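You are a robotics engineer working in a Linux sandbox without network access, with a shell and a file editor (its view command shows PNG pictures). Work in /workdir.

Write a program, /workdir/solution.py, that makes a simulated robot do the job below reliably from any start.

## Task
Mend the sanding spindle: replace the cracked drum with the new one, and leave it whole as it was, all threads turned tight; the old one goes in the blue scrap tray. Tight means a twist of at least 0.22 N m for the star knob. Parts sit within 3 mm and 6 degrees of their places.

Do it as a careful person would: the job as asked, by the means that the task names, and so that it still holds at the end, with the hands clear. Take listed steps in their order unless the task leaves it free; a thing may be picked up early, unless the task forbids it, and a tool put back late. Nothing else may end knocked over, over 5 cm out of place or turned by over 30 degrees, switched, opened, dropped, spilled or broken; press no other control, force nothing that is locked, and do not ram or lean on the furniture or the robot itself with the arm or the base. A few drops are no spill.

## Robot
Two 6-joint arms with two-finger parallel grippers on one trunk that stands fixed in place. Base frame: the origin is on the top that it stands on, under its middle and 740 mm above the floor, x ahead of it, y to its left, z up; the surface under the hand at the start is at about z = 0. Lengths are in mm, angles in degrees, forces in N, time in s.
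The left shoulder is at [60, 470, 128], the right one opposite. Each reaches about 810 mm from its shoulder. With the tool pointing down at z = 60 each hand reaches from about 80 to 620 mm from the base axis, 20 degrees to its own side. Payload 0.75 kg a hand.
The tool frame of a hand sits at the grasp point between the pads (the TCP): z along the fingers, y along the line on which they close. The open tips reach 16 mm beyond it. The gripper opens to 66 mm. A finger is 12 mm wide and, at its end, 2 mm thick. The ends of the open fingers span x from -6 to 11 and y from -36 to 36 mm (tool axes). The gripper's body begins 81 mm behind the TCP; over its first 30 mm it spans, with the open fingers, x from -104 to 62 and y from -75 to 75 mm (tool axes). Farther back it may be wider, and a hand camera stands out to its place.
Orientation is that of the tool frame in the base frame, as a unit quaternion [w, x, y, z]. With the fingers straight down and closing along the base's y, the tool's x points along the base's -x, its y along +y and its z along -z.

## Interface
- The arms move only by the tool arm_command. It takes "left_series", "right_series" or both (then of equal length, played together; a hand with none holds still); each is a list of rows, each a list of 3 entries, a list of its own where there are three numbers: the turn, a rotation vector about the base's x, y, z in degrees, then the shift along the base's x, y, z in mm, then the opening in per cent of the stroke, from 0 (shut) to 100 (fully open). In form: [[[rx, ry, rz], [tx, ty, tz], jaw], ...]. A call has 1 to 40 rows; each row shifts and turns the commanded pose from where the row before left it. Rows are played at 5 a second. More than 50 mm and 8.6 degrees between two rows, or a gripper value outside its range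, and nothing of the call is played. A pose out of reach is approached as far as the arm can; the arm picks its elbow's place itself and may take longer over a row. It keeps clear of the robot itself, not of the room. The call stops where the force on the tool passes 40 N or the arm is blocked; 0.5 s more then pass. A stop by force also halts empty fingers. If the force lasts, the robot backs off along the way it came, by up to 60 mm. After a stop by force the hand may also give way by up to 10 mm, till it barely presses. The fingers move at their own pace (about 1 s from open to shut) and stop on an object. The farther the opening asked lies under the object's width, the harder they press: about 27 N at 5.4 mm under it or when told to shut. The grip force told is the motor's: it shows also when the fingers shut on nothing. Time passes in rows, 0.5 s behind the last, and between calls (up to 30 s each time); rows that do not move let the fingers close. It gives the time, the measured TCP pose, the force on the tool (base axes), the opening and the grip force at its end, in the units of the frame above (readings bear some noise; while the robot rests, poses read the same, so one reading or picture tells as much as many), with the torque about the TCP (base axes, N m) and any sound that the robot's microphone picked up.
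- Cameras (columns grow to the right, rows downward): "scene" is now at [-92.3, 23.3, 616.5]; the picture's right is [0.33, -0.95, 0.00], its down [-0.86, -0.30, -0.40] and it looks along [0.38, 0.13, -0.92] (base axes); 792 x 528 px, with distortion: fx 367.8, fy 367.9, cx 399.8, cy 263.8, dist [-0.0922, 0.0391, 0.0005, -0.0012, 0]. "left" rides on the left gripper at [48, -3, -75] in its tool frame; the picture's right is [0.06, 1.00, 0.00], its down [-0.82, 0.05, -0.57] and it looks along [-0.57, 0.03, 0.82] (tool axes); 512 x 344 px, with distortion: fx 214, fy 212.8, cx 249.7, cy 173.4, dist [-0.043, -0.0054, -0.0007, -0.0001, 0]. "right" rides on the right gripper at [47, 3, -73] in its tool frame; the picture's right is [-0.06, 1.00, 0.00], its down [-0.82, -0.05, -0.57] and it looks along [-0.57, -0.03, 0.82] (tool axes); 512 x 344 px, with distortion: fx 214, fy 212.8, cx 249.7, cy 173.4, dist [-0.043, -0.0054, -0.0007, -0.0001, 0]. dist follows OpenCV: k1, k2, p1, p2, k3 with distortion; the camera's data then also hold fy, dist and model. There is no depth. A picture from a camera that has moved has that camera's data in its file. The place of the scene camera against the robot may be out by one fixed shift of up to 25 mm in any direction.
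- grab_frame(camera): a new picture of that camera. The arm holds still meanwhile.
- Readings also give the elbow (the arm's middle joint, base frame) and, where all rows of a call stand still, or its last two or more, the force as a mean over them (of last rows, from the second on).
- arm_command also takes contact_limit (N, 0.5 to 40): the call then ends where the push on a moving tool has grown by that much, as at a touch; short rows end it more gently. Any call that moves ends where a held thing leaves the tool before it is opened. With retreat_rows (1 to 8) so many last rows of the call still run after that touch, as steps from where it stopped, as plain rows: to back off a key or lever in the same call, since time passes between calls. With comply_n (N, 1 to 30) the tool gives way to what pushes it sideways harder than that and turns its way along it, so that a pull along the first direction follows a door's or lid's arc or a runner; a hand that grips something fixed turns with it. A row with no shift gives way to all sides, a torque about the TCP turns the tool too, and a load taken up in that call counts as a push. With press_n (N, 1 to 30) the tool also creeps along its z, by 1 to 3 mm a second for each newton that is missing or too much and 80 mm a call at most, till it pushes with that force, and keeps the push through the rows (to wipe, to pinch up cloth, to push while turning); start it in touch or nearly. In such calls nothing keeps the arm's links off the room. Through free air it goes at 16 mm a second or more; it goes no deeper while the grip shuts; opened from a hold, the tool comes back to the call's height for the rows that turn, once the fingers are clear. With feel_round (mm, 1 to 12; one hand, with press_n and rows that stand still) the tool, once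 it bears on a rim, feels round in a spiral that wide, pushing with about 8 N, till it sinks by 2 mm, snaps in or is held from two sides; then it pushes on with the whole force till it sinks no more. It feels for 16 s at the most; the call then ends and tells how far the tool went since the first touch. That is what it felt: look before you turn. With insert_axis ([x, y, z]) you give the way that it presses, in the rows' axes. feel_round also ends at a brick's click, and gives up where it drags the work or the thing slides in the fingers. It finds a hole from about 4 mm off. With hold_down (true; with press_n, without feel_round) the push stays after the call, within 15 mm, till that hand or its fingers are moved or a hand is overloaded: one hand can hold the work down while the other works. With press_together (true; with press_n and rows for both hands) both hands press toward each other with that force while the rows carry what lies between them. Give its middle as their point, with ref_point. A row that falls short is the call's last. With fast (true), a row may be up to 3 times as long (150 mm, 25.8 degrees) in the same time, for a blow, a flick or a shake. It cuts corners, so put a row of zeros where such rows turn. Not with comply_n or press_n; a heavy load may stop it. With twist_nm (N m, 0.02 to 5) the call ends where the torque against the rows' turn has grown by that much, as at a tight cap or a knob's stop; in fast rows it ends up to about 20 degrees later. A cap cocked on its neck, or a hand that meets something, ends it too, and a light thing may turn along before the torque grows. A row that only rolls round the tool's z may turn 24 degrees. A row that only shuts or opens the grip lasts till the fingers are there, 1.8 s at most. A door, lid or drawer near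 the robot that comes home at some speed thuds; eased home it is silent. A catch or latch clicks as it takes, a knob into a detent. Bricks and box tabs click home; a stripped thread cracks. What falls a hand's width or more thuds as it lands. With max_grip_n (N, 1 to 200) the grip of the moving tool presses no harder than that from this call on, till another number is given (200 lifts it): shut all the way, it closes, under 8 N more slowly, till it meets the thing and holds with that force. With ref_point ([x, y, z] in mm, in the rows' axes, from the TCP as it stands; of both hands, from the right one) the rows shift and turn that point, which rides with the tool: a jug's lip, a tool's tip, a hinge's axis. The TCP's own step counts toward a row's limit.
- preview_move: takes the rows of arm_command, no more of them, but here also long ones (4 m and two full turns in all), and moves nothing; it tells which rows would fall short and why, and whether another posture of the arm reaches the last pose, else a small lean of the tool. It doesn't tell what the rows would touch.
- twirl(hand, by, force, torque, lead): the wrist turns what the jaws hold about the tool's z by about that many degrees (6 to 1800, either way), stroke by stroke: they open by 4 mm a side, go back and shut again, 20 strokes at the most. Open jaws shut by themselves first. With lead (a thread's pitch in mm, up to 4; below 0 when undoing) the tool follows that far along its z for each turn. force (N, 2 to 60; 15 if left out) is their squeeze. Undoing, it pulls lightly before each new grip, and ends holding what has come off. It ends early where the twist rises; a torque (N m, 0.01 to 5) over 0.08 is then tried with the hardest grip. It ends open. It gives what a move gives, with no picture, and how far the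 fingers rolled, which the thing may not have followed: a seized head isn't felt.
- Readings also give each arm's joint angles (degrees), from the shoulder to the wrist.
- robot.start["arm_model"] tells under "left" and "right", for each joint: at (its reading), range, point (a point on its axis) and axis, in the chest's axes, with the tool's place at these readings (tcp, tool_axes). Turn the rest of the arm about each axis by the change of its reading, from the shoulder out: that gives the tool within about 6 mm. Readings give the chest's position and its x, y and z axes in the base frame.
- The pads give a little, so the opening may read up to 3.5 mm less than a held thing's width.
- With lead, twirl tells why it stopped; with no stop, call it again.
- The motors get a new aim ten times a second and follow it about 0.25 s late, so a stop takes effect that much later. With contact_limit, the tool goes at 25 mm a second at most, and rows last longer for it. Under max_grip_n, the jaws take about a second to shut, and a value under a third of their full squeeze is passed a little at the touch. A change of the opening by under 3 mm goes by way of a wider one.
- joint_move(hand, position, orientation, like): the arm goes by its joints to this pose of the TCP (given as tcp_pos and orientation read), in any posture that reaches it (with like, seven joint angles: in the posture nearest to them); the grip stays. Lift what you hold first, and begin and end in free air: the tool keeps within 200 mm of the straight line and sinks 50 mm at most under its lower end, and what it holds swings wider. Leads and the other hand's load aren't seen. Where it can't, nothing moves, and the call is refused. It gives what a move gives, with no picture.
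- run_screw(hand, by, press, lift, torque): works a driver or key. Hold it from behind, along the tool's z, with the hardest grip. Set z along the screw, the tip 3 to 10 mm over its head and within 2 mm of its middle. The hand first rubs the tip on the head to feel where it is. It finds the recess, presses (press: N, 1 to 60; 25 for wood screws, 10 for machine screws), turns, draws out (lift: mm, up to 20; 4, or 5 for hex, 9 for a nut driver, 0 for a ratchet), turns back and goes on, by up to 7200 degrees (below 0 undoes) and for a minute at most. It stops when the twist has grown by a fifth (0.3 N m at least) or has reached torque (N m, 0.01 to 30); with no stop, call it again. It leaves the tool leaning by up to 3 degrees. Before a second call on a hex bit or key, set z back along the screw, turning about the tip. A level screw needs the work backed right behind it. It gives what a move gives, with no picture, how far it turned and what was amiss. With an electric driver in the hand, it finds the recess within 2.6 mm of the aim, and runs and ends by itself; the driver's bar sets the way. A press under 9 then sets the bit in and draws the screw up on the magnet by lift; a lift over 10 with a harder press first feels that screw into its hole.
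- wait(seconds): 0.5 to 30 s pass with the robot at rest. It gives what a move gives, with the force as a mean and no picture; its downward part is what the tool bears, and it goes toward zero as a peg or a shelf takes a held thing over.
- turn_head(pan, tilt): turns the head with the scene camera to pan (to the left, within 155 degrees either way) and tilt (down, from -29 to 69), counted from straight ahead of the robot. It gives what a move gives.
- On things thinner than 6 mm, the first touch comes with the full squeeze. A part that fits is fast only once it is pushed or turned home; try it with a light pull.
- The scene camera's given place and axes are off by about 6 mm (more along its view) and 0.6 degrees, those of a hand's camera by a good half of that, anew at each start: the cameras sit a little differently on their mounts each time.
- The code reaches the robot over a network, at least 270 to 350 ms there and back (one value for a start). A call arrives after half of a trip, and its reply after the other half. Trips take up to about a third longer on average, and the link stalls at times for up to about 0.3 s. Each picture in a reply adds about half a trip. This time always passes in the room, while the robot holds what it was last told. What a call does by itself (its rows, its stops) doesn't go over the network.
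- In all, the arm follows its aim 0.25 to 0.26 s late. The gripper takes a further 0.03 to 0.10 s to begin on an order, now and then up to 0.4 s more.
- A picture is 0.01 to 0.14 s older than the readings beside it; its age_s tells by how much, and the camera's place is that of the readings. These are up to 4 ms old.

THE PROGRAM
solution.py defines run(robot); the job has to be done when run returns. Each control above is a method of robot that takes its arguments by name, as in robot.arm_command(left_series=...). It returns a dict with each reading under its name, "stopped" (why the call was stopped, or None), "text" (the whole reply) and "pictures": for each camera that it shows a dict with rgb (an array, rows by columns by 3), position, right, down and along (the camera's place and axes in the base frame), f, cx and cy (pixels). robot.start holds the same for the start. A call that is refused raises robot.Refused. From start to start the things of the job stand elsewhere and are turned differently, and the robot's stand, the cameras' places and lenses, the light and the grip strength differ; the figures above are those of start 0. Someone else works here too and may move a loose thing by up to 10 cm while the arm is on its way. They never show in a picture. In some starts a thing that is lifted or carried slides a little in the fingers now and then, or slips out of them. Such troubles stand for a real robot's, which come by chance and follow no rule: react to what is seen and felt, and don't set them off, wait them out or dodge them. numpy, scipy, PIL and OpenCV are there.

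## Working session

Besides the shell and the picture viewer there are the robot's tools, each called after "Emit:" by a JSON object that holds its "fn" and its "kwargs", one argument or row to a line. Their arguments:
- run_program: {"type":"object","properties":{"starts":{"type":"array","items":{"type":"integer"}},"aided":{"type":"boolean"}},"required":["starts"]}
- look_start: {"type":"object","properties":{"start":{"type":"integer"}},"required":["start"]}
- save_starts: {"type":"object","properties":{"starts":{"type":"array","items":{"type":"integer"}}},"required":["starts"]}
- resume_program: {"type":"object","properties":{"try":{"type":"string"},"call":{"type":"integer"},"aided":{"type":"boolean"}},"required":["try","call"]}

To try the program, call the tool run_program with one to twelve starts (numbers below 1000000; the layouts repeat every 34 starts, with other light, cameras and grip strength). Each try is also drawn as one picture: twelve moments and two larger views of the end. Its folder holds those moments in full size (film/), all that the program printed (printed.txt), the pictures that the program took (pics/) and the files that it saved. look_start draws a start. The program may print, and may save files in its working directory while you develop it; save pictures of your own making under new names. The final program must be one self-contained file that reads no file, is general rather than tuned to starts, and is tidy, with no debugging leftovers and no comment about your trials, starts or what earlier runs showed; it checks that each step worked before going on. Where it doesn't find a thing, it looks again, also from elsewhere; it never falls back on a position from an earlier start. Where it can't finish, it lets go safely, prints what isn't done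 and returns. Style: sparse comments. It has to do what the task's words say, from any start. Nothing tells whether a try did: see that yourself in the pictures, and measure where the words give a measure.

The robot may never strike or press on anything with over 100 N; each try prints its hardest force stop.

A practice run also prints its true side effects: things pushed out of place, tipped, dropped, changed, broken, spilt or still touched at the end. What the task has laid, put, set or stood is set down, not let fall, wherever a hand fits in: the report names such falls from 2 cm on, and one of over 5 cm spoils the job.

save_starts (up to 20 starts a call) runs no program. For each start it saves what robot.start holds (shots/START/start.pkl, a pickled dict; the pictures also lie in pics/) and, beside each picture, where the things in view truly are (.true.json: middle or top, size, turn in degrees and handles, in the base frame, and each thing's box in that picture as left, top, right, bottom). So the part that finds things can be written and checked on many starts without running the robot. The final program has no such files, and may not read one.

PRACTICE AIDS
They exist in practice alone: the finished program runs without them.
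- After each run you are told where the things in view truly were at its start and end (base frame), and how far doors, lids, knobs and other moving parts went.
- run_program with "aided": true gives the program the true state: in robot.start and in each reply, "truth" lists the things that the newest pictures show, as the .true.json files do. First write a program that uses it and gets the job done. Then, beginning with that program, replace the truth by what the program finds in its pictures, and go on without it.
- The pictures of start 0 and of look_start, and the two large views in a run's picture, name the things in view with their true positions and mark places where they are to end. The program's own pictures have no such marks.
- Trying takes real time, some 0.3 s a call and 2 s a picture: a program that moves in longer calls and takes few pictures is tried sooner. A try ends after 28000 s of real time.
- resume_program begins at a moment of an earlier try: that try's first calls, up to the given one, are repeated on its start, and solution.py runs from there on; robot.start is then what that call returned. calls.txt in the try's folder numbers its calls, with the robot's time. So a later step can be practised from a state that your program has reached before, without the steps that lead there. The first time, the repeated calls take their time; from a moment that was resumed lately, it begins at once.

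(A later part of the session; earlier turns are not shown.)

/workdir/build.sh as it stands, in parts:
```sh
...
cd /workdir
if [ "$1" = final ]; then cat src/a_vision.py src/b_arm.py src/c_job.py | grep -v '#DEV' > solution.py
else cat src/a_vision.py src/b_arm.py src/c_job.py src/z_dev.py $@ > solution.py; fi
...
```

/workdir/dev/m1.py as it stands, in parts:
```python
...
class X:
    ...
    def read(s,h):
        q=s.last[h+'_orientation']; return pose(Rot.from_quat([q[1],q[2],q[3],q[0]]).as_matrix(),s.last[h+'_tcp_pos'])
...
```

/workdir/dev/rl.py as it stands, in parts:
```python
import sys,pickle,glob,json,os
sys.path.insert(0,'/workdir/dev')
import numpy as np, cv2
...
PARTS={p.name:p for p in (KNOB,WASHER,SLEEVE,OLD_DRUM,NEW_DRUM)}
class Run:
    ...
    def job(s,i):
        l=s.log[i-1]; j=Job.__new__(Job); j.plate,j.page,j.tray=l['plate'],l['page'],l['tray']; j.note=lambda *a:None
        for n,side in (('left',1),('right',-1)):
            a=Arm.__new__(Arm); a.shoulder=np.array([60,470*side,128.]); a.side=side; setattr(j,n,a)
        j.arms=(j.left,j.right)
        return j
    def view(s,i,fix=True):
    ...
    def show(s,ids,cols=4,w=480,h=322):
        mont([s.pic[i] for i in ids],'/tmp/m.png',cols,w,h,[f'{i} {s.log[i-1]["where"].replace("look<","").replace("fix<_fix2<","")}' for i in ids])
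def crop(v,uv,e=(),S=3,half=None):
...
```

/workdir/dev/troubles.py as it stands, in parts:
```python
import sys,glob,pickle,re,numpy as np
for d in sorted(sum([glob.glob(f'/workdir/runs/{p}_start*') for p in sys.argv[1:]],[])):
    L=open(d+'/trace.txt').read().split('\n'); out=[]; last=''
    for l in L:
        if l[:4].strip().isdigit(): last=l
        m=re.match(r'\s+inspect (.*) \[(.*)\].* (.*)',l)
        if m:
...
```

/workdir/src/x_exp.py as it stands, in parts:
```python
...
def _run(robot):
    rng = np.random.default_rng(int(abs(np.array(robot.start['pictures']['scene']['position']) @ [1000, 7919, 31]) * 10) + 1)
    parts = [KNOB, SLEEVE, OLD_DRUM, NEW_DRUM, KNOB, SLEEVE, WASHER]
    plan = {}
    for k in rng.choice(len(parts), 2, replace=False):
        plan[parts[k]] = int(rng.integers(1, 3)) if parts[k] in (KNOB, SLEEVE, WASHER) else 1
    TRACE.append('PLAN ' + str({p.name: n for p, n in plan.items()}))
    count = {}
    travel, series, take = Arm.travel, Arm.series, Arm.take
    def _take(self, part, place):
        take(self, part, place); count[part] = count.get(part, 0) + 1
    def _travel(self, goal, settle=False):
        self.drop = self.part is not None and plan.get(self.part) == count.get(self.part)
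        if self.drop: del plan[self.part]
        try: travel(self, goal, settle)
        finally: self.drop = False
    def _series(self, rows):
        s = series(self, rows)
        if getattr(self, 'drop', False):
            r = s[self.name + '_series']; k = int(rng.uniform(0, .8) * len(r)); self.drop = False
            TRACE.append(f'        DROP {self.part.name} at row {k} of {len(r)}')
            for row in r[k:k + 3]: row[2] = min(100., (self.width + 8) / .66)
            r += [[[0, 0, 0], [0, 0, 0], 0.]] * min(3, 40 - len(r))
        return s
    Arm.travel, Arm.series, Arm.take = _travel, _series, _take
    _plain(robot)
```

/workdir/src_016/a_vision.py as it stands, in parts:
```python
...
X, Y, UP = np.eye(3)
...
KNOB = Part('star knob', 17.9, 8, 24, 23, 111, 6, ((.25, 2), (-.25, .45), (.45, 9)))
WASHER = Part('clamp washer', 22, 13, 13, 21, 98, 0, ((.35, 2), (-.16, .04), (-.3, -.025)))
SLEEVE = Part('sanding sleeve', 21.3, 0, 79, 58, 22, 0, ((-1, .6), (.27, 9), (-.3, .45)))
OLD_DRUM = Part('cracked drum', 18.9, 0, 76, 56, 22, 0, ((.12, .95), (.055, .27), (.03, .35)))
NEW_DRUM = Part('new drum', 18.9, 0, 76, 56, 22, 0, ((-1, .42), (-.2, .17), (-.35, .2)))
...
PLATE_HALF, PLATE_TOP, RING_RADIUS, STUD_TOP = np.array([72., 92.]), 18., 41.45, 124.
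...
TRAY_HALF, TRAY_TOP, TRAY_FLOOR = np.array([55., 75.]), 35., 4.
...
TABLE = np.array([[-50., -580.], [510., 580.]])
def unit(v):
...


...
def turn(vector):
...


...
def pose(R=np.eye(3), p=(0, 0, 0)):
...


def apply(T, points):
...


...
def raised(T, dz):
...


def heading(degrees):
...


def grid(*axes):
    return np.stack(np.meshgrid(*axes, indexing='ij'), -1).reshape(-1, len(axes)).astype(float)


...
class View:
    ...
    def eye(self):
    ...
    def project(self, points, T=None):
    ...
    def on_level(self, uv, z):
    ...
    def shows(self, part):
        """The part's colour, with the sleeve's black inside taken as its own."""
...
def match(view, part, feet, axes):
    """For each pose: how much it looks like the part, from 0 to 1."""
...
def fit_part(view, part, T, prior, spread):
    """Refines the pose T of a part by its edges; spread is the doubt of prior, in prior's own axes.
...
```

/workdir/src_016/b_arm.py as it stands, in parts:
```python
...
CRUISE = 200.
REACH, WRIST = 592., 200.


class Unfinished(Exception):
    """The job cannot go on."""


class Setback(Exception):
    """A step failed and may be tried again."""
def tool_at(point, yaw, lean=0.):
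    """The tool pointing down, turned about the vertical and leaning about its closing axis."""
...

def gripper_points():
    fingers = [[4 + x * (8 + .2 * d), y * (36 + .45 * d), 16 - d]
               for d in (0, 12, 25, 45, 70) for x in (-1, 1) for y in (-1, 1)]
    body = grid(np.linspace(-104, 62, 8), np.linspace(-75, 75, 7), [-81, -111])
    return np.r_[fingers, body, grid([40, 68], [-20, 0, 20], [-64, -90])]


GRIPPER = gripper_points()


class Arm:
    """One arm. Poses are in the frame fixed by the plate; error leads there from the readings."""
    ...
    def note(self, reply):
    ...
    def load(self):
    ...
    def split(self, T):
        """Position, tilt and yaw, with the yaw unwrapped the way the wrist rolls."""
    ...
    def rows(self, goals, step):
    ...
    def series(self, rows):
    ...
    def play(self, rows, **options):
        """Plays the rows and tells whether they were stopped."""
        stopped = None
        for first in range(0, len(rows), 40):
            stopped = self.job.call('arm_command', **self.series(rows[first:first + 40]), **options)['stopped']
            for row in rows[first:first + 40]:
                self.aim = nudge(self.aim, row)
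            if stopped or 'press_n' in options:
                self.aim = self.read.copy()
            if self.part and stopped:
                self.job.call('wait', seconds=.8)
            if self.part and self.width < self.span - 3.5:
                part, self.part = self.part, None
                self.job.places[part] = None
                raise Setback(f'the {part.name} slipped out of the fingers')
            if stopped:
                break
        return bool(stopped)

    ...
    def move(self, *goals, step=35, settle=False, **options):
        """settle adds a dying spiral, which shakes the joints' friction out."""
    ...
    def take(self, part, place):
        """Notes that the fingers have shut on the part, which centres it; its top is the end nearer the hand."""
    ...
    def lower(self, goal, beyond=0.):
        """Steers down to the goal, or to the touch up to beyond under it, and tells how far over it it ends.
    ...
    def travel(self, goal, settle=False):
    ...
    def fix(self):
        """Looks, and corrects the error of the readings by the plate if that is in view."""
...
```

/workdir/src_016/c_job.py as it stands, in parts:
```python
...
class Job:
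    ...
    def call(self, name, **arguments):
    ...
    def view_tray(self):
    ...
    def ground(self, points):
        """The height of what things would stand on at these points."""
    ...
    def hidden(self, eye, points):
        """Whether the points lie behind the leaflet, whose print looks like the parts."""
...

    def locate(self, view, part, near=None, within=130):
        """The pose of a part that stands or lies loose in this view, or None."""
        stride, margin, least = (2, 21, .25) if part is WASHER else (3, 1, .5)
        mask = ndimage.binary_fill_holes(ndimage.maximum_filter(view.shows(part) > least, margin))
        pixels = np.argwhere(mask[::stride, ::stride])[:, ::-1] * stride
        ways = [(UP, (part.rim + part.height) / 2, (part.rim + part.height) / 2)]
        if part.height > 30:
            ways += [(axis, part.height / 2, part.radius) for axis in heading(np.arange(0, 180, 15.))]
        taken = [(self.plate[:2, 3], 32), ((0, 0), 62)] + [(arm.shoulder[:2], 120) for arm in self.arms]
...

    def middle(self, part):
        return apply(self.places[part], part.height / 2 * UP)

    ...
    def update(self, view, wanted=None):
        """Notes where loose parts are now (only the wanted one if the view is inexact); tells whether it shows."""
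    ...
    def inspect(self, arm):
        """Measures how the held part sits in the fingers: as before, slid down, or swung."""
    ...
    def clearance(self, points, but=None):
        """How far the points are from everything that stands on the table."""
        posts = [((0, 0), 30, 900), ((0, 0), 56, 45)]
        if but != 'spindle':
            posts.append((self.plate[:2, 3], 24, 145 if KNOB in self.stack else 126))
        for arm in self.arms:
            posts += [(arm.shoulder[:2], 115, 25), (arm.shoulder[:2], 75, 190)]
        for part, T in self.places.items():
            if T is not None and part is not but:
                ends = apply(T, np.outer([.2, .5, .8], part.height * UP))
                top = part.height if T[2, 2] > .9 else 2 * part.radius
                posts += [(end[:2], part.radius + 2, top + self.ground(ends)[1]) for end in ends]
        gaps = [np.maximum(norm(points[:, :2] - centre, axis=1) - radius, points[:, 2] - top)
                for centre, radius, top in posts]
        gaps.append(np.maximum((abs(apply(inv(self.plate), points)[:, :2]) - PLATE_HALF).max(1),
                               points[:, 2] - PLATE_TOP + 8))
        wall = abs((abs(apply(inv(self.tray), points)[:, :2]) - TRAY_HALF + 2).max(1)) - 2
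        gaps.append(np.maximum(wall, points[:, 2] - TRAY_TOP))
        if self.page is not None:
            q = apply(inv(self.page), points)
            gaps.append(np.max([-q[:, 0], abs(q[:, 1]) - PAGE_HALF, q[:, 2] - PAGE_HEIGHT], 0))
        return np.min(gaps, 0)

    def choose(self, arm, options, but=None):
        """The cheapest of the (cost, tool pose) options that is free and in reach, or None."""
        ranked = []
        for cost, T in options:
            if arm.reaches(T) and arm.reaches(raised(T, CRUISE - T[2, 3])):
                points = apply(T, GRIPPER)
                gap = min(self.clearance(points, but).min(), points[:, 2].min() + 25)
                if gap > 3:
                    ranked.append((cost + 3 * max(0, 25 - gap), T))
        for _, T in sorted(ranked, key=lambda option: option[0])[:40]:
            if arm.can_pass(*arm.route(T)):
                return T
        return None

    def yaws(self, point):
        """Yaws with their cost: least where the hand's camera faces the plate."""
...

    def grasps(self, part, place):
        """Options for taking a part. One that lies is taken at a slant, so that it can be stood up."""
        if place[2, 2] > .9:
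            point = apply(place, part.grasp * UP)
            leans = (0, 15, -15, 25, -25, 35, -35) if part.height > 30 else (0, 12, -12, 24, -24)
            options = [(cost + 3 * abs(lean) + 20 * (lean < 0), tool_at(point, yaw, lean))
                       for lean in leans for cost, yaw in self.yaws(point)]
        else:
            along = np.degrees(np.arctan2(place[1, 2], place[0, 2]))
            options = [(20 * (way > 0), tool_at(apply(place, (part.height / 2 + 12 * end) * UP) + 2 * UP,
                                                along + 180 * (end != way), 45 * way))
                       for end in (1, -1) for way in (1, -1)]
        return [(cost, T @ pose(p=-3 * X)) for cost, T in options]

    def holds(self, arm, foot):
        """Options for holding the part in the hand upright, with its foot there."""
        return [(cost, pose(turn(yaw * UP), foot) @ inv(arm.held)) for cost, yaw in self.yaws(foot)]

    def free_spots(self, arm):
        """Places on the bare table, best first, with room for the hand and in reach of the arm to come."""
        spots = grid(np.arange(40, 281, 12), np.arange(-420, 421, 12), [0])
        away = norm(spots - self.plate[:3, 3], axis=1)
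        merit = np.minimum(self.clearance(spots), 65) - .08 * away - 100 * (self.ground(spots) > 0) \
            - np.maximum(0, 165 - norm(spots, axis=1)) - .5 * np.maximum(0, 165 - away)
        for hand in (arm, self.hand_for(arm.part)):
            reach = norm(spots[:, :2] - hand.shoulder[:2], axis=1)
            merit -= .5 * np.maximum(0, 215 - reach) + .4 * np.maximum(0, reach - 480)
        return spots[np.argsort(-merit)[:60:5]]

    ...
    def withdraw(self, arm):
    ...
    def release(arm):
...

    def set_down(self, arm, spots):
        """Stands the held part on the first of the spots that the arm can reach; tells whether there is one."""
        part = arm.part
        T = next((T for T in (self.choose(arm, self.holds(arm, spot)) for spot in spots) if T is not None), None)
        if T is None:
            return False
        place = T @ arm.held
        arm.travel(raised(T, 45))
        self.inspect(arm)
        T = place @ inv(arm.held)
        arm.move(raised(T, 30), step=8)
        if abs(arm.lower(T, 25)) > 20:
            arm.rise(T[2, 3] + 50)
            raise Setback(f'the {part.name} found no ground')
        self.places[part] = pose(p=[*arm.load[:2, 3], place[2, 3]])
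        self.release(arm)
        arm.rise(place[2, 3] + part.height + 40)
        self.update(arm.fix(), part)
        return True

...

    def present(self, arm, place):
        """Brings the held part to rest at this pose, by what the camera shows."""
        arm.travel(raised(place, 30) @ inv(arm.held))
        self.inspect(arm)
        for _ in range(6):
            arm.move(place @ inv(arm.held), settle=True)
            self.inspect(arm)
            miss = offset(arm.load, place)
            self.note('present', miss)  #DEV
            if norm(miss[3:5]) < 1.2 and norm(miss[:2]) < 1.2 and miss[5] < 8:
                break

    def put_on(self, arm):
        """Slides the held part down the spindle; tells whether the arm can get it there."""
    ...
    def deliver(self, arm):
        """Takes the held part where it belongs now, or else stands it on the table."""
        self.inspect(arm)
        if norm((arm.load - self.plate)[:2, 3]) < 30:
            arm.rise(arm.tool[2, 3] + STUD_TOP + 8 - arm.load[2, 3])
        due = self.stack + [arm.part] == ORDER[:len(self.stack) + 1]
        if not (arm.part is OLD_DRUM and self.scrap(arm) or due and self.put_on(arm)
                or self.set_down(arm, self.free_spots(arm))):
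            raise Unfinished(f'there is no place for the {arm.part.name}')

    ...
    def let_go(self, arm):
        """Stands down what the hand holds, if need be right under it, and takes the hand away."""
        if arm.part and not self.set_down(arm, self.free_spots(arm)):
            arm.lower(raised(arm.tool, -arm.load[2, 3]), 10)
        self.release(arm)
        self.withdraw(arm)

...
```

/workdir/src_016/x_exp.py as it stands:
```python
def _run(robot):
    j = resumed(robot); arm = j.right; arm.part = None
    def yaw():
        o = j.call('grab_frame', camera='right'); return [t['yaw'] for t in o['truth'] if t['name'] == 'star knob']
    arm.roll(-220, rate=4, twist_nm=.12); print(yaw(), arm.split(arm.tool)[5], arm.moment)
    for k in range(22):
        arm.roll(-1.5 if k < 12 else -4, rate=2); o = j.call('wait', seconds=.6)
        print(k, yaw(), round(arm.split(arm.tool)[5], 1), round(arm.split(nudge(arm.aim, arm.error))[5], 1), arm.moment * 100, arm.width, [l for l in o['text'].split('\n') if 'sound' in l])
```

```bash
cd /workdir && for s in 32 38 39 41 42; do echo "== $s"; grep -v "preview\|can_pass" runs/017_start$s/trace.txt | tail -14 | cut -c1-170; done
```

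```text
== 32
171 move<travel<present t342 r [  4.8   0.2 223.1   0.5   0.4   0.3] F[-3.2 -9.5 -5.4] M[ 1.7 -1.7 -0.4] w0.0  heard: thud
        SETBACK the new drum slipped out of the fingers
172 grip t343 r [  4.3   0.4 222.6   0.4   0.8   0.3] F[-0.9 -1.7  0.0] M[-2.8 -0.6 -0.3] w65.9  
173 move<travel<overlook t346 r [-17.9 -58.2 196.3  -0.7   0.8  29.4] F[ 4.3 10.6  2.5] M[-2.3  1.5 -0.3] w65.9  
174 fix<overlook<search |new dru 85,-90,31,111,149  fix [  3.0   4.6  -2.3 -14.1 -10.4   1.5]
        on_spindle new drum 0.04
175 move<travel<withdraw t349 r [  24.8 -243.7  291.2    0.0    0.6   -0.1] F[ 1.5  4.0 -0.7] M[ 2.1 -2.1  0.1] w65.9  
176 scene<search 
177 scene<search 
        locate star knob [ 118.9 -242.0    0.2] [-0.0 -0.0  1.0] 0.83 0.88
        locate clamp washer [ 230.3 -243.3   -0.2] [0.0 0.0 1.0] 0.89 1.00
        locate sanding sleeve [ 229.7 -339.0   -0.8] [-0.0  0.0  1.0] 0.97 1.00
        locate cracked drum [119.5 186.2   3.3] [-0.0 -0.0  1.0] 0.72 0.58
        locate new drum [ 121.7 -113.2   18.6] [-1.0  0.3 -0.0] 0.92 0.89
== 38
163 move<travel<present t334 r [  3.1   0.8 219.4  -0.4  -0.5   0.6] F[ -4.6 -15.6  -5.9] M[3.1 0.3 0.4] w0.0  heard: thud
        SETBACK the new drum slipped out of the fingers
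164 grip t337 r [  3.1   0.7 219.5  -0.4  -0.5   0.6] F[-1.0 -4.2 -2.3] M[ 3.0 -0.1  0.2] w66.1  
165 move<travel<overlook t339 r [-17.1 -57.0 197.7  -0.9   0.7  29.0] F[ 4.0 14.0  4.1] M[-2.7  1.6 -0.3] w66.1  
166 fix<overlook<search |new dru 141,-41,38,90,-172  fix [  0.6   0.6  -1.2 -17.1  -1.9   2.5]
        on_spindle new drum 0.06
167 move<travel<withdraw t343 r [  39.0 -302.0  295.2    0.6    0.0   -0.2] F[4.4 4.0 4.1] M[ 2.3 -2.2 -0.1] w66.1  
168 scene<search 
169 scene<search 
        locate star knob [ 156.2 -193.8   -0.4] [0.0 0.0 1.0] 0.94 0.85
        locate clamp washer [ 183.2 -274.7   -0.2] [-0.0 -0.0  1.0] 0.96 1.00
        locate sanding sleeve [ 252.7 -335.0   -1.6] [-0.0  0.0  1.0] 0.92 1.00
        locate cracked drum [106.1 248.9   3.7] [ 0.0 -0.0  1.0] 0.79 0.54
        locate new drum [130.2 -80.9  37.2] [-0.1  1.0  0.0] 0.87 0.93
== 39
171 move<travel<present t360 r [  5.3   1.0 219.8  -2.3   0.1   0.1] F[ -3.6 -16.7  -7.5] M[ 2.7 -2.0  0.1] w0.0  
        SETBACK the new drum slipped out of the fingers
172 grip t362 r [  4.7   1.7 219.8  -2.3   0.1   0.3] F[ -4.2 -16.6  -7.6] M[ 3.0 -2.0  0.0] w65.7  
173 move<travel<overlook t365 r [-20.5 -57.2 195.8  -0.9   0.7  29.7] F[ 4.0 14.8  3.6] M[-3.5  0.2 -0.2] w65.7  
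174 fix<overlook<search |new dru 135,-277,19,90,148  fix [ 1.3  2.5 -1.6 -6.0  3.9 -1.1]
        on_spindle new drum 0.00
175 move<travel<withdraw t369 r [  20.1 -309.9  295.1    0.7   -0.3    0.1] F[5.2 6.3 5.0] M[ 2.3 -2.8 -0.1] w65.7  
176 scene<search 
177 scene<search 
        locate star knob [ 232.3 -180.3   -1.2] [0.0 0.0 1.0] 0.94 0.90
        locate clamp washer [  88.2 -184.1   -0.0] [-0.0 -0.0  1.0] 0.99 1.00
        locate sanding sleeve [ 242.0 -262.6   -1.6] [-0.0  0.0  1.0] 0.99 1.00
        locate cracked drum [113.1 249.7   3.3] [ 0.0 -0.0  1.0] 0.76 0.56
        locate new drum [ 116.9 -306.6   18.8] [ 0.5  0.9 -0.0] 0.94 1.00
== 41
277 lower<put_on t556 r [  0.3   0.7 147.5   0.2   0.0   0.1] F[ 3.1 10.3  3.7] M[-3.1  0.1  0.1] w43.1  
278 lower<put_on t558 r [  0.5  -0.1 132.3   0.5   0.0   0.2] F[0.8 6.3 3.3] M[-2.9  0.0  0.1] w43.1 contact_limit=6 
279 lower<put_on t560 r [  1.8   0.4 119.6   0.9   0.1   0.3] F[0.1 3.6 4.8] M[-3.2  0.1  0.1] w43.1 contact_limit=6 
280 lower<put_on t561 r [  1.6   0.2 118.9   0.8   0.0   0.3] F[-2.1 -8.0 -5.0] M[ 3.2 -1.7 -0.1] w43.1 contact_limit=6 stopped in row 3 (right hand): TOUCH
281 lower<put_on t563 r [  1.8   0.3 119.6   0.4   0.1   0.3] F[-2.2 -5.4 -5.3] M[ 3.9 -1.3 -0.4] w43.1 seconds=0.8 
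        down 1.16
282 put_on |clamp w 180,-20,107,1,-41 
283 grip<release<put_on t564 r [  1.5  -0.8 119.6   0.1   0.1   0.2] F[-1.7 -2.4 -0.7] M[ 2.8 -1.5  0.5] w66.1  
284 shift<rise<put_on t566 r [  1.5  -1.9 154.0  -1.6   0.4   0.2] F[-0.8 -0.8 -6.0] M[ 2.9  0.3 -0.1] w66.1  
285 shift<rise<put_on t568 r [  2.0  -0.6 167.3  -1.4   0.4   0.3] F[-0.7 -1.9 -5.3] M[3.4 0.1 0.1] w66.1  
286 move<travel<overlook t570 r [-19.0 -58.5 196.7  -1.6   0.3  29.3] F[ 3.1 12.5  3.9] M[-2.7  1.6 -0.2] w66.1  
287 fix<overlook<put_on |clamp w 180,-20,105,0,-41  fix [ -3.0  -2.2   6.1   7.2 -18.4  -4.9]
        on_spindle new drum 0.02
288 move<travel<withdraw t574 r [  23.2 -292.2  295.1   -0.4    0.0   -0.4] F[4.5 5.2 5.8] M[ 1.6 -2.9 -0.7] w66.1  
== 42
271 lower<put_on t530 r [  3.3   0.3 125.9  -0.1  -0.2   0.2] F[ 0.9  1.0 13.7] M[-4.8  2.3  0.1] w43.2  
272 lower<put_on t531 r [  3.4  -1.3 125.8   0.1  -0.3   0.2] F[ -4.1 -10.2  -3.5] M[ 3.4 -0.1  0.0] w43.2 contact_limit=6 stopped in row 3 (right hand): TOUCH
273 lower<put_on t533 r [  3.5  -0.7 126.6   0.3  -0.4   0.2] F[ -4.1 -12.1  -3.2] M[ 3.1 -0.1 -0.3] w43.2 seconds=0.8 
274 lower<put_on t534 r [  3.4  -0.2 120.1  -0.1  -0.2   0.1] F[-0.4 -2.9  7.8] M[-4.4  0.5  0.3] w43.2  
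275 lower<put_on t536 r [  3.6  -0.7 118.5  -0.1  -0.1   0.2] F[ -3.2 -11.3  -3.7] M[ 3.1 -1.7  0.0] w43.2 contact_limit=6 stopped in row 3 (right hand): TOUCH
276 lower<put_on t537 r [  3.6  -0.5 119.9  -0.2  -0.2   0.2] F[ -3.6 -13.6  -3.2] M[3.7 0.1 0.1] w43.2 seconds=0.8 
        down 2.20
277 put_on |clamp w 180,-20,106,1,-89 
278 grip<release<put_on t539 r [  3.8  -0.3 120.1  -0.2  -0.2   0.2] F[ -3.3 -13.3  -2.5] M[2.2 0.1 0.1] w65.9  
279 shift<rise<put_on t541 r [  4.1   1.7 158.3  -1.0  -0.0   0.2] F[-1.6 -5.0 -5.1] M[ 3.3 -0.4  0.0] w65.9  
280 move<travel<overlook t543 r [-18.4 -55.4 197.8  -0.6   0.7  29.4] F[ 4.6 14.9  4.6] M[-3.6  0.2  0.3] w65.9  
281 fix<overlook<put_on |clamp w 180,-20,105,0,-89  fix [ 1.7 -2.0  2.9 -2.9 12.4 -1.8]
        on_spindle new drum 0.00
282 move<travel<withdraw t548 r [  21.7 -309.9  296.3    0.7   -0.2    0.0] F[3.8 5.0 4.2] M[ 2.8 -2.1  0.7] w65.9  
```

```bash
cd /workdir && for d in runs/01[0-6]_start* runs/017_start35; do grep -H -B3 "SETBACK.*slipped" $d/trace.txt | grep -v "inspect \|locate\|present \[" | cut -c6-190; done; python3 dev/troubles.py 017 | cut -c1-140 | grep -v "moved.*search\|moved.*scene"
```

```text
011_start8/trace.txt-200 can_pass<choose<put_on<deliver<step every row is in reach
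011_start8/trace.txt-201 move<travel<present<put_on t426 r [ -75.9 -222.2  195.0   -0.9    0.5   68.6] F[2.2 7.9 3.2] M[-1.1 -0.3  0.2] w0.0  stopped in row 8 (right hand): the held thi
011_start8/trace.txt-202 move<travel<present<put_on t427 r [ -76.2 -222.6  194.6   -1.0    0.6   68.8] F[2.4 8.4 2.5] M[-2.3 -0.1 -0.3] w0.0 seconds=0.8 
011_start8/trace.txt:        SETBACK the clamp washer slipped out of the fingers
015_start5/trace.txt-238 can_pass<choose<put_on every row is in reach
015_start5/trace.txt-239 move<travel<present t459 r [ -84.5 -155.9  193.0   -2.0    0.3   58.6] F[2.0 9.3 4.0] M[-3.2 -0.1 -0.3] w0.0  stopped in row 8 (right hand): the held thing left
015_start5/trace.txt-240 move<travel<present t460 r [ -84.9 -156.8  192.5   -2.1    0.4   58.6] F[1.4 9.8 3.9] M[-3.2  0.1 -0.2] w0.0 seconds=0.8 
015_start5/trace.txt:        SETBACK the clamp washer slipped out of the fingers

015_start5/trace.txt-254 lower<pick t489 r [-105.5 -153.9   20.9    0.3    0.2   60.4] F[0.3 2.6 4.9] M[-3.4  0.5 -0.4] w65.5 contact_limit=6 
015_start5/trace.txt-255 grip<close_on<pick t491 r [-105.5 -154.0   20.1    0.2    0.1   60.1] F[ 0.0 -3.8  2.6] M[3.8 0.2 0.1] w43.2  
015_start5/trace.txt-256 shift<rise<pick t492 r [-105.1 -159.8   46.9   -1.6    0.2   60.0] F[ 0.6 -0.5 -8.3] M[ 3.0 -1.2  0.9] w33.3  
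015_start5/trace.txt:        SETBACK the clamp washer slipped out of the fingers
017_start35/trace.txt- 83 can_pass<choose<set_down every row is in reach
017_start35/trace.txt-        DROP clamp washer at row 8 of 17
017_start35/trace.txt- 84 move<travel<set_down t168 r [ -92.3 -162.6   75.5    0.6    1.1   59.5] F[-0.4  0.1  5.1] M[-2.6 -0.7  0.6] w0.0  heard: thud
017_start35/trace.txt:        SETBACK the clamp washer slipped out of the fingers

017_start35/trace.txt-134 can_pass<choose<set_down every row is in reach
017_start35/trace.txt-        DROP cracked drum at row 8 of 16
017_start35/trace.txt-135 move<travel<set_down t267 l [-58.4 266.6 117.3   0.1   0.6 -20.0] F[ 0.8 -0.5  4.4] M[2.4 0.7 0.2] w0.0  heard: thud
017_start35/trace.txt:        SETBACK the cracked drum slipped out of the fingers

017_start35/trace.txt-249 can_pass<choose<put_on every row is in reach
017_start35/trace.txt-250 move<travel<present t480 r [ -73.9 -121.7  199.2   -1.2   -0.2  233.5] F[0.7 2.4 3.2] M[-0.7 -0.1 -0.2] w0.0  heard: thud stopped in row 10 (right hand): the h
017_start35/trace.txt-251 move<travel<present t482 r [ -74.0 -121.8  199.0   -1.2   -0.2  233.5] F[-0.2  2.3  2.5] M[-0.3  0.1 -0.3] w0.0 seconds=0.8 
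017_start35/trace.txt:        SETBACK the clamp washer slipped out of the fingers
017_start31
  slide? 224 fix<inspect<present clamp washer [ 0.1  0.2 -0.  -0.4 -0.3 -5. ] q0.58
017_start32
  slide? 115 fix<inspect<set_down sanding sleeve [-1.5  0.2  0.  -0.7 -1.4 -5.9] q0.84
017_start33
  moved 218 fix<pick sanding sleeve [ 225. -233.]->[ 230. -300.]
017_start34
  moved 245 fix<pick clamp washer [  37. -228.]->[ -18. -157.]
017_start35
017_start36
  slide? 215 fix<inspect new drum [ 0.3  1.8 -0.   6.   0.3  0.8] q0.70
  moved 338 fix<pick star knob [ 181. -185.]->[ 198. -245.]
017_start39
  slide? 142 fix<inspect cracked drum [ -1.3  -0.7  -0.    1.8  -1.1 -16.7] q0.88
017_start40
  moved 296 fix<pick star knob [ 130. -183.]->[  54. -134.]
017_start41
  slide? 80 fix<inspect<set_down clamp washer [-0.   0.1  0.   1.1  0.3 -7.6] q0.72
  moved 190 fix<pick sanding sleeve [  42. -158.]->[  -1. -220.]
017_start42
  slide? 195 fix<inspect sanding sleeve [ 1.4 -1.   0.   6.7  2.2 -5.7] q0.66
```

```bash
cd /workdir && grep -h -A1 "DROP star" runs/017_start{31,37,40,41,42}/trace.txt | cut -c1-110; python3 - <<'EOF' 2>/dev/null
import sys; sys.path.insert(0,'/workdir/dev')
from rl import *
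ims=[]
def cut(v,p,h,n=380):
    c=v.project(np.array(p,float)).astype(int); im=np.pad(v.rgb,((200,200),(200,200),(0,0)))[c[1]+200-h:c[1]+200+h,c[0]+200-h:c[0]+200+h]
    return cv2.resize(im,(n,n),interpolation=cv2.INTER_CUBIC).clip(0,255).astype(np.uint8)
r=Run('017_start41'); i=[i for i in r.grabs if i>59 and r.log[i-1]['k']['camera']=='scene'][0]; v=r.view(i); ims.append(cut(v,[296,-90,23],40))
i=[i for i in r.grabs if i>59][0]; v=r.view(i); ims.append(cut(v,[296,-90,23],70))
r=Run('017_start42'); i=[i for i in r.grabs if i>63 and r.log[i-1]['k']['camera']=='scene'][0]; v=r.view(i); ims.append(cut(v,[97,-400,12],80))
r=Run('016_start22'); i=[i for i in r.grabs if 'pick' in r.log[i-1]['where']]
for k in i:
    v=r.view(k); t=v.truth.get('clamp washer')
    if t and np.linalg.norm(v.eye-t['centre'])<150: ims.append(cut(v,np.array(t['centre'])+r.log[k-1]['plate'][:3,3]-[180,-20,0],70)); break
cv2.imwrite('/tmp/m.png',np.hstack(ims)[...,::-1])
EOF
```

```text
        DROP star knob at row 9 of 28
251 move<travel<present t510 r [ -4.3   0.5 191.7  -1.4   0.6 179.5] F[-0.2  0.5  3.7] M[-3.0 -0.2  0.3] w0.0 
--
        DROP star knob at row 25 of 36
 59 move<travel<set_down t127 r [ -81.6 -165.8   80.5    0.3    0.9   29.6] F[0.1 1.5 5.0] M[-2.4 -0.1  0.4] w
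--
        DROP star knob at row 0 of 25
285 move<travel<present t575 r [ -1.8   3.7 191.1  -0.6   1.2 180.0] F[0.1 4.4 5.1] M[-3.0 -0.1 -0.1] w0.0  
--
        DROP star knob at row 1 of 15
 59 move<travel<set_down t123 r [  51.7 -155.6   80.7   -1.7   -0.4  159.9] F[0.1 1.3 4.3] M[-3.3  0.6  0.3] w
--
        DROP star knob at row 6 of 26
 63 move<travel<set_down t140 r [  -8.2 -165.2   83.9   -0.9    1.3   89.6] F[0.9 1.1 5.6] M[-3.7  1.0  0.6] w
```

View /tmp/m.png

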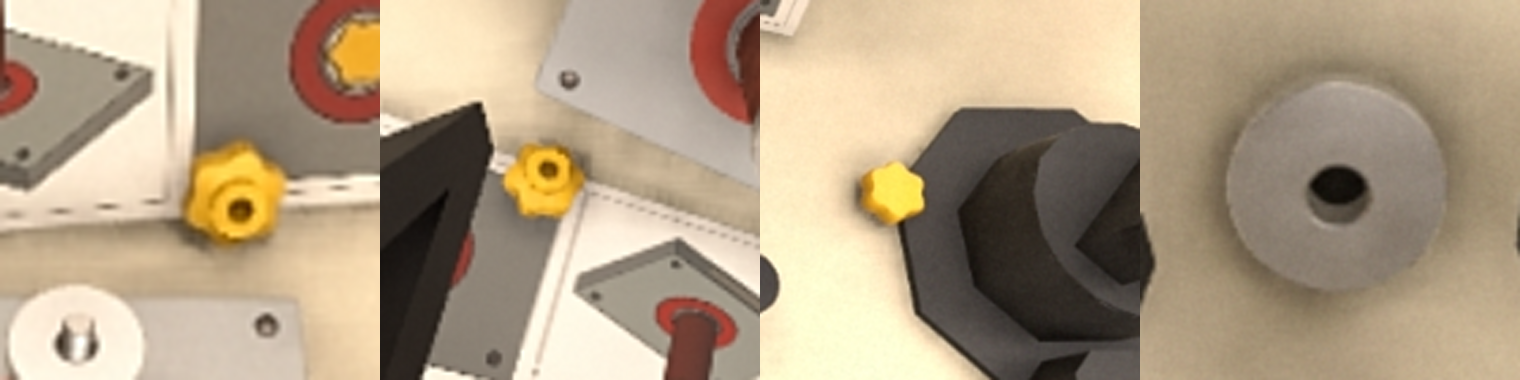

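```bash
cd /workdir && awk '/DROP new drum/{f=1} f{print; n++} n>75{exit}' runs/017_start36/trace.txt | grep -v "locate star\|locate clamp\|locate sanding\|locate cracked\|can_pass" | cut -c1-175 | tail -52
```

```text
167 move<travel<pick t343 r [-183.5 -222.9  177.7    0.6    0.5   49.9] F[0.5 1.4 4.4] M[-2.0 -1.6  0.2] w65.4  
168 fix<pick  fix [ 2.7 -0.5 -1.2 -9.6  2.1 -3.0]
        locate new drum [ -29.0 -273.7    0.4] [0.0 0.0 1.0] 0.88 0.43
        SETBACK the new drum is no longer where it was
169 move<travel<overlook t347 r [-23.6 -60.9 192.8  -0.4   0.4  30.4] F[-4.6 -9.2 -5.5] M[ 2.6 -0.1 -0.2] w65.4  
170 fix<overlook<search  fix [ 2.3 -1.4 -1.2 -2.5  3.1 -2.2]
        on_spindle new drum 0.18
171 move<travel<withdraw t351 r [  16.2 -298.9  287.6    0.1    0.2    0.3] F[4.8 5.2 4.3] M[ 2.3 -1.3 -0.1] w65.4  
172 scene<search 
173 scene<search 
        locate new drum [ -36.0 -290.4   19.0] [ 0.6  0.8 -0.0] 0.84 1.00
175 move<travel<pick t357 r [-202.4 -241.0  170.6    0.1   -0.0   50.4] F[0.4 0.4 4.9] M[-2.0  0.7 -0.5] w65.4  
176 fix<pick  fix [  2.6  -0.4  -1.2 -10.8   2.2  -3.8]
        locate new drum [ -36.5 -291.3   16.2] [ 0.6  0.8 -0.0] 0.84 1.00
177 move<travel<pick t364 r [-203.1 -242.2   67.7   -0.2    0.1   50.8] F[-1.2  4.9  1.0] M[ 0.4  0.6 -0.1] w65.4  
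178 fix<pick  fix [ 2.5 -0.1 -1.2 -8.5  2.8 -3.3]
        locate new drum [ -36.3 -290.5   16.8] [ 0.6  0.8 -0.0] 0.84 1.00
179 move<pick t371 r [-199.4 -242.6   69.1   34.6  -29.0   50.8] F[ 1.2  0.0 -2.6] M[0.2 1.4 1.5] w65.4  
180 lower<pick t372 r [-203.0 -240.6   59.4   34.8  -28.5   50.2] F[-2.3  1.1  5.4] M[-0.4 -1.3 -2.5] w65.4  
181 lower<pick t374 r [-202.2 -241.0   41.8   34.8  -28.5   50.2] F[-0.9  0.8  5.4] M[-0.4 -1.7 -1.7] w65.4 contact_limit=6 
182 lower<pick t376 r [-201.9 -241.6   34.4   34.9  -28.4   50.4] F[-1.7  0.2  5.8] M[-0.1 -2.1 -2.2] w65.4 contact_limit=6 right hand out of reach, approached as far as the a
183 lower<pick t377 r [-201.7 -241.7   34.3   34.8  -28.5   50.2] F[-1.0 -0.7  4.4] M[ 0.1 -2.1 -2.1] w65.4 contact_limit=6 right hand out of reach, approached as far as the a
184 lower<pick t378 r [-201.6 -241.8   34.2   34.8  -28.4   50.4] F[-1.6  0.1  3.6] M[-0.1 -1.3 -1.8] w65.4 contact_limit=6 right hand out of reach, approached as far as the a
185 lower<pick t379 r [-201.5 -241.9   34.1   34.8  -28.6   50.3] F[-1.0 -0.3  3.9] M[ 0.1 -1.3 -1.9] w65.4 contact_limit=6 right hand out of reach, approached as far as the a
186 lower<pick t380 r [-201.4 -242.0   34.0   34.8  -28.6   50.3] F[-0.6  0.4  4.4] M[ 0.1 -1.3 -1.7] w65.4 contact_limit=6 right hand out of reach, approached as far as the a
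187 lower<pick t381 r [-201.3 -242.0   33.9   34.9  -28.4   50.5] F[-1.2  0.9  4.9] M[ 0.2 -1.3 -1.6] w65.4 contact_limit=6 right hand out of reach, approached as far as the a
188 lower<pick t382 r [-201.2 -242.1   33.8   34.9  -28.4   50.5] F[-1.2 -0.2  3.9] M[ 0.0 -1.0 -1.8] w65.4 contact_limit=6 right hand out of reach, approached as far as the a
189 lower<pick t383 r [-201.1 -242.1   33.7   34.8  -28.6   50.4] F[-0.9 -0.1  3.4] M[-0.1 -1.2 -1.5] w65.4 contact_limit=6 right hand out of reach, approached as far as the a
190 lower<pick t384 r [-201.1 -242.2   33.7   34.8  -28.6   50.4] F[-0.3  0.0  3.6] M[ 0.0 -0.9 -1.5] w65.4 contact_limit=6 right hand out of reach, approached as far as the a
191 lower<pick t385 r [-201.0 -242.2   33.6   34.8  -28.5   50.5] F[0.3 0.6 3.5] M[-0.5 -1.0 -1.4] w65.4 contact_limit=6 right hand out of reach, approached as far as the arm 
192 lower<pick t386 r [-201.0 -242.3   33.6   34.8  -28.5   50.5] F[ 0.2 -1.1  3.3] M[ 0.1 -0.9 -1.1] w65.4 contact_limit=6 right hand out of reach, approached as far as the a
193 lower<pick t387 r [-200.9 -242.3   33.5   34.8  -28.6   50.5] F[ 0.9 -0.1  3.3] M[-0.1 -0.5 -1.3] w65.4 contact_limit=6 right hand out of reach, approached as far as the a
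194 lower<pick t388 r [-200.9 -242.4   33.5   34.8  -28.6   50.5] F[ 1.0 -0.3  3.3] M[ 0.0 -1.0 -0.7] w65.4 contact_limit=6 right hand out of reach, approached as far as the a
195 lower<pick t389 r [-200.8 -242.4   33.4   34.8  -28.6   50.5] F[ 0.4 -0.3  3.3] M[-0.4 -0.9 -0.8] w65.4 contact_limit=6 right hand out of reach, approached as far as the a
196 lower<pick t390 r [-200.8 -242.4   33.4   34.8  -28.6   50.5] F[ 0.7 -0.1  1.8] M[-0.2 -0.7 -1.1] w65.4 contact_limit=6 right hand out of reach, approached as far as the a
197 lower<pick t391 r [-200.8 -242.5   33.4   34.8  -28.6   50.5] F[-0.3  0.2  2.9] M[-0.5 -0.5 -0.6] w65.4 contact_limit=6 right hand out of reach, approached as far as the a
198 lower<pick t392 r [-200.7 -242.6   33.4   34.8  -28.6   50.5] F[0.6 0.0 2.9] M[-0.3 -0.1 -0.7] w65.4 contact_limit=6 right hand out of reach, approached as far as the arm 
199 lower<pick t393 r [-200.7 -242.6   33.4   34.8  -28.6   50.5] F[-0.1 -0.4  2.8] M[ 0.0 -0.4 -1.3] w65.4 contact_limit=6 right hand out of reach, approached as far as the a
200 lower<pick t394 r [-200.7 -242.6   33.4   34.8  -28.6   50.5] F[ 0.3 -0.1  1.9] M[-0.1 -0.6 -0.5] w65.4 contact_limit=6 right hand out of reach, approached as far as the a
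201 lower<pick t395 r [-200.7 -242.6   33.3   34.7  -28.6   50.5] F[ 0.0 -1.0  2.0] M[-0.2 -0.4 -1.0] w65.4 contact_limit=6 right hand out of reach, approached as far as the a
202 lower<pick t396 r [-200.7 -242.7   33.3   34.8  -28.5   50.6] F[ 0.5 -1.1  3.0] M[-0.2 -0.8 -0.6] w65.4 contact_limit=6 right hand out of reach, approached as far as the a
203 lower<pick t397 r [-200.7 -242.7   33.3   34.8  -28.5   50.6] F[ 0.5 -0.3  1.9] M[-0.4 -0.3 -0.7] w65.4 contact_limit=6 right hand out of reach, approached as far as the a
        SETBACK the fingers did not get down to the new drum
205 move<travel<pick t406 r [-190.8 -225.4  171.7   -0.7   -0.2  230.4] F[-1.7  0.8  4.6] M[-2.1 -0.6 -0.1] w65.4  
206 fix<pick  nofix
        locate new drum [ -34.0 -288.3   16.4] [ 0.6  0.8 -0.0] 0.81 1.00
207 move<travel<pick t412 r [-188.4 -224.4   66.0   -1.1   -0.3  230.3] F[-0.3  3.0 -0.4] M[-0.8  0.0 -0.1] w65.4  
208 fix<pick  nofix
        locate new drum [ -35.4 -289.7   16.7] [0.6 0.8 0.0] 0.83 1.00
209 move<pick t419 r [-187.9 -226.2   67.4  -34.4   28.9  230.2] F[-0.5  0.4 -0.8] M[-0.7 -0.2  0.5] w65.4  
210 lower<pick t421 r [-187.7 -223.2   57.5  -34.0   28.8  229.9] F[0.5 0.3 4.0] M[-2.4  0.5  0.8] w65.4  
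211 lower<pick t422 r [-187.8 -225.9   39.3  -34.7   28.8  230.1] F[1.0 0.9 3.2] M[ 0.1 -1.4  0.4] w65.4 contact_limit=6 
```

```bash
cd /workdir && grep -c "out of reach" runs/01[4-7]_start*/trace.txt | grep -v ":0"; python3 - <<'EOF'
import pickle,glob,collections,re
c=collections.Counter()
for f in glob.glob('runs/01[4-7]_start*/log.pkl'):
    for l in pickle.load(open(f,'rb')):
        for t in l['o']['text'].split('\n'):
            if not t.startswith(('left_', 'right_', 'chest', 'head', 'time_s', 'taken')): c[(l['name'],re.sub(r'-?\d+\.?\d*','N',t)[:210],l['o'].get('stopped') is not None)]+=1
for k,n in c.most_common(30): print(n,k)
EOF
```

```text
runs/017_start36/trace.txt:23
7913 ('arm_command', "right joints allow a turn about the tool's z of: [N, N]", False)
746 ('arm_command', "left joints allow a turn about the tool's z of: [N, N]", False)
604 ('preview_move', 'every row is in reach', False)
413 ('arm_command', "right joints allow a turn about the tool's z of: [N, N]", True)
372 ('arm_command', "stopped in row N (right hand): the force on the tool changed by as much as was asked; the commanded pose now lies on the row's line, as far along as the tool got", True)
55 ('arm_command', "left joints allow a turn about the tool's z of: [N, N]", True)
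55 ('arm_command', "stopped in row N (left hand): the force on the tool changed by as much as was asked; the commanded pose now lies on the row's line, as far along as the tool got", True)
34 ('arm_command', 'stopped in row N (right hand): the torque grew by the amount asked; the commanded pose is now the measured one', True)
22 ('arm_command', "right hand out of reach, approached as far as the arm can: row N (row N: the arm would meet the robot's body; short by N mm and N degrees)", False)
13 ('arm_command', 'heard: thud', False)
5 ('arm_command', 'the right tool went since the first touch: [N, N, N]', True)
5 ('arm_command', 'stopped in row N (right hand): it sank and bears again, or is held from two sides; the commanded pose is now the measured one', True)
2 ('arm_command', 'stopped in row N (right hand): the held thing left the tool; the commanded pose is now the measured one', True)
1 ('preview_move', "right hand would fall short: row N (row N: the arm would meet the robot's body; short by N mm and N degrees; no clear posture reaches the last pose from here; it does with the tool turned by [N, N, N] degrees a", False)
1 ('arm_command', "right hand out of reach, approached as far as the arm can: row N (row N: the arm can't take that pose from this posture; short by N mm and N degrees)", False)
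1 ('arm_command', 'heard: thud, thud', False)
1 ('arm_command', 'heard: thud', True)
```

```bash
cd /workdir && python3 - <<'EOF'
p='src/b_arm.py'; s=open(p).read()
s=s.replace('''def gripper_points():
    fingers = [[4 + x * (8 + .2 * d), y * (36 + .45 * d), 16 - d]
               for d in (0, 12, 25, 45, 70) for x in (-1, 1) for y in (-1, 1)]
    body = grid(np.linspace(-104, 62, 8), np.linspace(-75, 75, 7), [-81, -111])
    return np.r_[fingers, body, grid([40, 68], [-20, 0, 20], [-64, -90])]


GRIPPER = gripper_points()


''','')
s=s.replace('''REACH, WRIST = 592., 200.
''','''REACH, WRIST = 592., 200.
FINGERS = np.array([[4 + x * (8 + .2 * d), y * (36 + .45 * d), 16 - d]
                    for d in (0, 12, 25, 45, 70) for x in (-1, 1) for y in (-1, 1)])
HAND = np.r_[grid(np.linspace(-104, 62, 8), np.linspace(-75, 75, 7), [-81, -111]),
             grid([40, 68], [-20, 0, 20], [-64, -90])]
''')
s=s.replace('''        stopped = None
        for first in range(0, len(rows), 40):
            stopped = self.job.call('arm_command', **self.series(rows[first:first + 40]), **options)['stopped']
''','''        stopped = None
        for first in range(0, len(rows), 40):
            reply = self.job.call('arm_command', **self.series(rows[first:first + 40]), **options)
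            stopped = reply['stopped'] or 'out of reach' in reply['text']
''')
s=s.replace('''        return len(rows) <= 40 and self.name + ' hand would fall short' not in \\
            self.job.call('preview_move', **self.series(rows))
''','''        return len(rows) <= 40 and 'fall short' not in self.job.call('preview_move', **self.series(rows))['text']
''')
open(p,'w').write(s)

p='src/c_job.py'; s=open(p).read()
a=s.index('    def locate(self'); b=s.index('    def middle(self')
s=s[:a]+'''    def possible(self, view, points, level, near):
        """Whether a loose part that rests on this level can have its middle at these points."""
        flat = points[:, :2]
        ok = (flat > TABLE[0]).all(1) & (flat < TABLE[1]).all(1) & (self.ground(points) == level)
        ok &= (unit(view.eye - points)[:, 2] > .45) & ~self.hidden(view.eye, points)
        for centre, radius in [(self.plate[:2, 3], 32), (0, 62)] + [(arm.shoulder[:2], 105) for arm in self.arms]:
            ok &= norm(flat - centre, axis=1) > radius
        return ok if near is None else ok & (norm(flat - near[:2], axis=1) < 130)

    def locate(self, view, part, near=None):
        """The pose of a part that stands or lies loose in this view, or None."""
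        stride, margin, least = (2, 21, .25) if part is WASHER else (3, 1, .5)
        mask = ndimage.binary_fill_holes(ndimage.maximum_filter(view.shows(part) > least, margin))
        pixels = np.argwhere(mask[::stride, ::stride])[:, ::-1] * stride
        along = (part.rim + part.height) / 2
        ways = [([np.eye(3)], along, [.3, .3, .1, 5, 5, 1.5], 0)]
        if part.height > 30:
            ways.append(([lying(yaw) for yaw in range(0, 180, 15)], part.radius, [8, .3, .1, 1.5, 5, 5], -.06))
        best, found = .9 if part is OLD_DRUM else 1.33, None
        for attitudes, rise, spread, odds in ways if len(pixels) else ():
            score, guess = .6, None
            for level in (0, TRAY_FLOOR, PLATE_TOP):
                middles = view.on_level(pixels, level + rise)
                middles = middles[self.possible(view, middles, level, near)]
                for R in attitudes if len(middles) else ():
                    feet = middles - along * R[:, 2]
                    scores = odds + match(view, part, feet, R[:, 2])
                    if scores.max() > score:
                        score, guess = scores.max(), pose(R, feet[scores.argmax()])
            if guess is not None:
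                fit, quality = fit_part(view, part, guess, guess, spread)
                self.note('locate', part.name, fit[:3, 3], fit[:3, 2], score, quality)  #DEV
                if score + quality > best:
                    best, found = score + quality, fit
        return found

'''+s[b:]
s=s.replace("posts += [(arm.shoulder[:2], 115, 25), (arm.shoulder[:2], 75, 190)]","posts += [(arm.shoulder[:2], 103, 25), (arm.shoulder[:2], 75, 190)]")
s=s.replace('''                points = apply(T, GRIPPER)
                gap = min(self.clearance(points, but).min(), points[:, 2].min() + 25)
''','''                gap = min(self.clearance(apply(T, np.r_[FINGERS, HAND]), but).min(), apply(T, HAND)[:, 2].min() + 5)
''')
a=s.index('    def grasps(self'); b=s.index('    def holds(self')
s=s[:a]+'''    def grasps(self, part, place, slants=(45, 30, 15, 0)):
        """Options for taking a part. One that lies is best taken at a slant, so that it can be stood up."""
        if place[2, 2] > .9:
            point = apply(place, part.grasp * UP)
            leans = (0, 15, -15, 25, -25, 35, -35) if part.height > 30 else (0, 12, -12, 24, -24)
            options = [(cost + 3 * abs(lean) + 20 * (lean < 0), tool_at(point, yaw, lean))
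                       for lean in leans for cost, yaw in self.yaws(point)]
        else:
            along = np.degrees(np.arctan2(place[1, 2], place[0, 2]))
            options = [(20 * (way > 0) - 4 * slant + off,
                        tool_at(apply(place, (part.height / 2 + off * end) * UP) + 2 * UP,
                                along + 180 * (end != way), slant * way))
                       for end in (1, -1) for way in (1, -1) for slant in slants for off in (12, 24)]
        return [(cost, T @ pose(p=-3 * X)) for cost, T in options]

'''+s[b:]
a=s.index('    def free_spots(self')
s=s[:a]+'''    def beds(self, arm, spots):
        """Options for laying the held part down such that it can be taken at a slant."""
        part = arm.part
        for spot in spots if part.height > 30 else ():
            for yaw in range(0, 360, 30):
                for roll in (0, 180):
                    place = pose(lying(yaw, roll), spot + part.radius * UP) @ pose(p=-part.height / 2 * UP)
                    T = place @ inv(arm.held)
                    if T[2, 2] < -.6 and self.choose(arm, self.grasps(part, place, [45])) is not None:
                        yield [(0, T)]

'''+s[a:]
a=s.index('    def set_down(self'); b=s.index('    def present(self')
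s=s[:a]+'''    def set_down(self, arm, choices):
        """Sets the held part down by the first set of options that will do; tells whether there is one."""
        part = arm.part
        T = next((T for T in (self.choose(arm, options) for options in choices) if T is not None), None)
        if T is None:
            return False
        place = T @ arm.held
        arm.travel(raised(T, 45))
        self.inspect(arm)
        T = place @ inv(arm.held)
        arm.move(raised(T, 30), step=8)
        if abs(arm.lower(T, 25)) > 20:
            arm.rise(T[2, 3] + 50)
            raise Setback(f'the {part.name} found no ground')
        self.places[part] = pose(place[:3, :3], [*arm.load[:2, 3], place[2, 3]])
        self.release(arm)
        arm.rise(place[2, 3] + part.height + 40)
        self.update(arm.fix(), part)
        return True

    def park(self, arm):
        spots = self.free_spots(arm)
        return self.set_down(arm, (self.holds(arm, spot) for spot in spots)) \\
            or self.set_down(arm, self.beds(arm, spots))

    def scrap(self, arm):
        if norm((arm.tool - self.tray)[:2, 3]) < 130:
            self.withdraw(arm)
        self.view_tray()
        return self.set_down(arm, (self.holds(arm, apply(self.tray, [0, y, TRAY_FLOOR])) for y in (0, -25, 25)))

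'''+s[b:]
s=s.replace('''        if not (arm.part is OLD_DRUM and self.scrap(arm) or due and self.put_on(arm)
                or self.set_down(arm, self.free_spots(arm))):''','''        if not (arm.part is OLD_DRUM and self.scrap(arm) or due and self.put_on(arm) or self.park(arm)):''')
s=s.replace("if arm.part and not self.set_down(arm, self.free_spots(arm)):","if arm.part and not self.park(arm):")
open(p,'w').write(s)

p='src/a_vision.py'; s=open(p).read()
s=s.replace('''def grid(*axes):''','''def lying(yaw, roll=0):
    """The attitude of a part that lies with its axis along this heading."""
    return turn(yaw * UP) @ turn(90 * Y) @ turn(roll * UP)


def grid(*axes):''')
open(p,'w').write(s)
p='src/x_exp.py'; s=open(p).read()
s=s.replace("parts = [KNOB, SLEEVE, OLD_DRUM, NEW_DRUM, KNOB, SLEEVE, WASHER]","parts = [SLEEVE, OLD_DRUM, NEW_DRUM, NEW_DRUM, SLEEVE, WASHER]")
open(p,'w').write(s)
EOF
grep -n GRIPPER src/*.py dev/t*.py; ./build.sh src/x_exp.py
python3 - <<'EOF' 2>&1 | cut -c1-200
import sys,time; sys.path.insert(0,'/workdir/dev')
from rl import *
# offline: the cases that were given up
for run,part in (('017_start32',NEW_DRUM),('017_start38',NEW_DRUM),('017_start39',NEW_DRUM),('017_start42',KNOB),('017_start36',NEW_DRUM)):
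    r=Run(run); i=len(r.log) if run!='017_start36' else 168
    j=r.job(i); l=r.log[i-1]; j.stack=[PARTS[n] for n in l['stack']]; j.places={PARTS[n]:T for n,T in l['places'].items()}
    for a in j.arms: a.can_pass=lambda *g:True; a.route=lambda T:[T]
    if run=='017_start36':
        j.note=print; t=time.time(); j.locate(r.view(i),part); print(time.time()-t); continue
    for a in (j.right,j.left):
        T=j.choose(a,j.grasps(part,j.places[part]),part); print(run,None if T is None else a.split(T))
        if T is not None and part is not KNOB:
            a.width=37; a.read=T; a.error=np.zeros(6); a.take(part,j.places.pop(part)); sp=j.free_spots(a); t=time.time()
            U=next((T for T in (j.choose(a,j.holds(a,s)) for s in sp) if T is not None),None); print('  stand',None if U is None else a.split(U),time.time()-t)
            U=next((T for T in (j.choose(a,o) for o in j.beds(a,sp)) if T is not None),None); print('  lay',None if U is None else (a.split(U),(U@a.held)[:3,2:].T),time.time()-t); break
EOF
```

```text
dev/t4.py:14:        out+=' none' if T is None else f' |{j.right.split(T)[5]:.0f} l{norm(j.right.split(T)[3:5]):.0f} g{j.clearance(apply(T,GRIPPER),p).min():.0f}'; del j.places[p]
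1350 solution.py
Traceback (most recent call last):
  File "<stdin>", line 11, in <module>
  File "<string>", line 899, in grasps
TypeError: 'NoneType' object is not subscriptable
```

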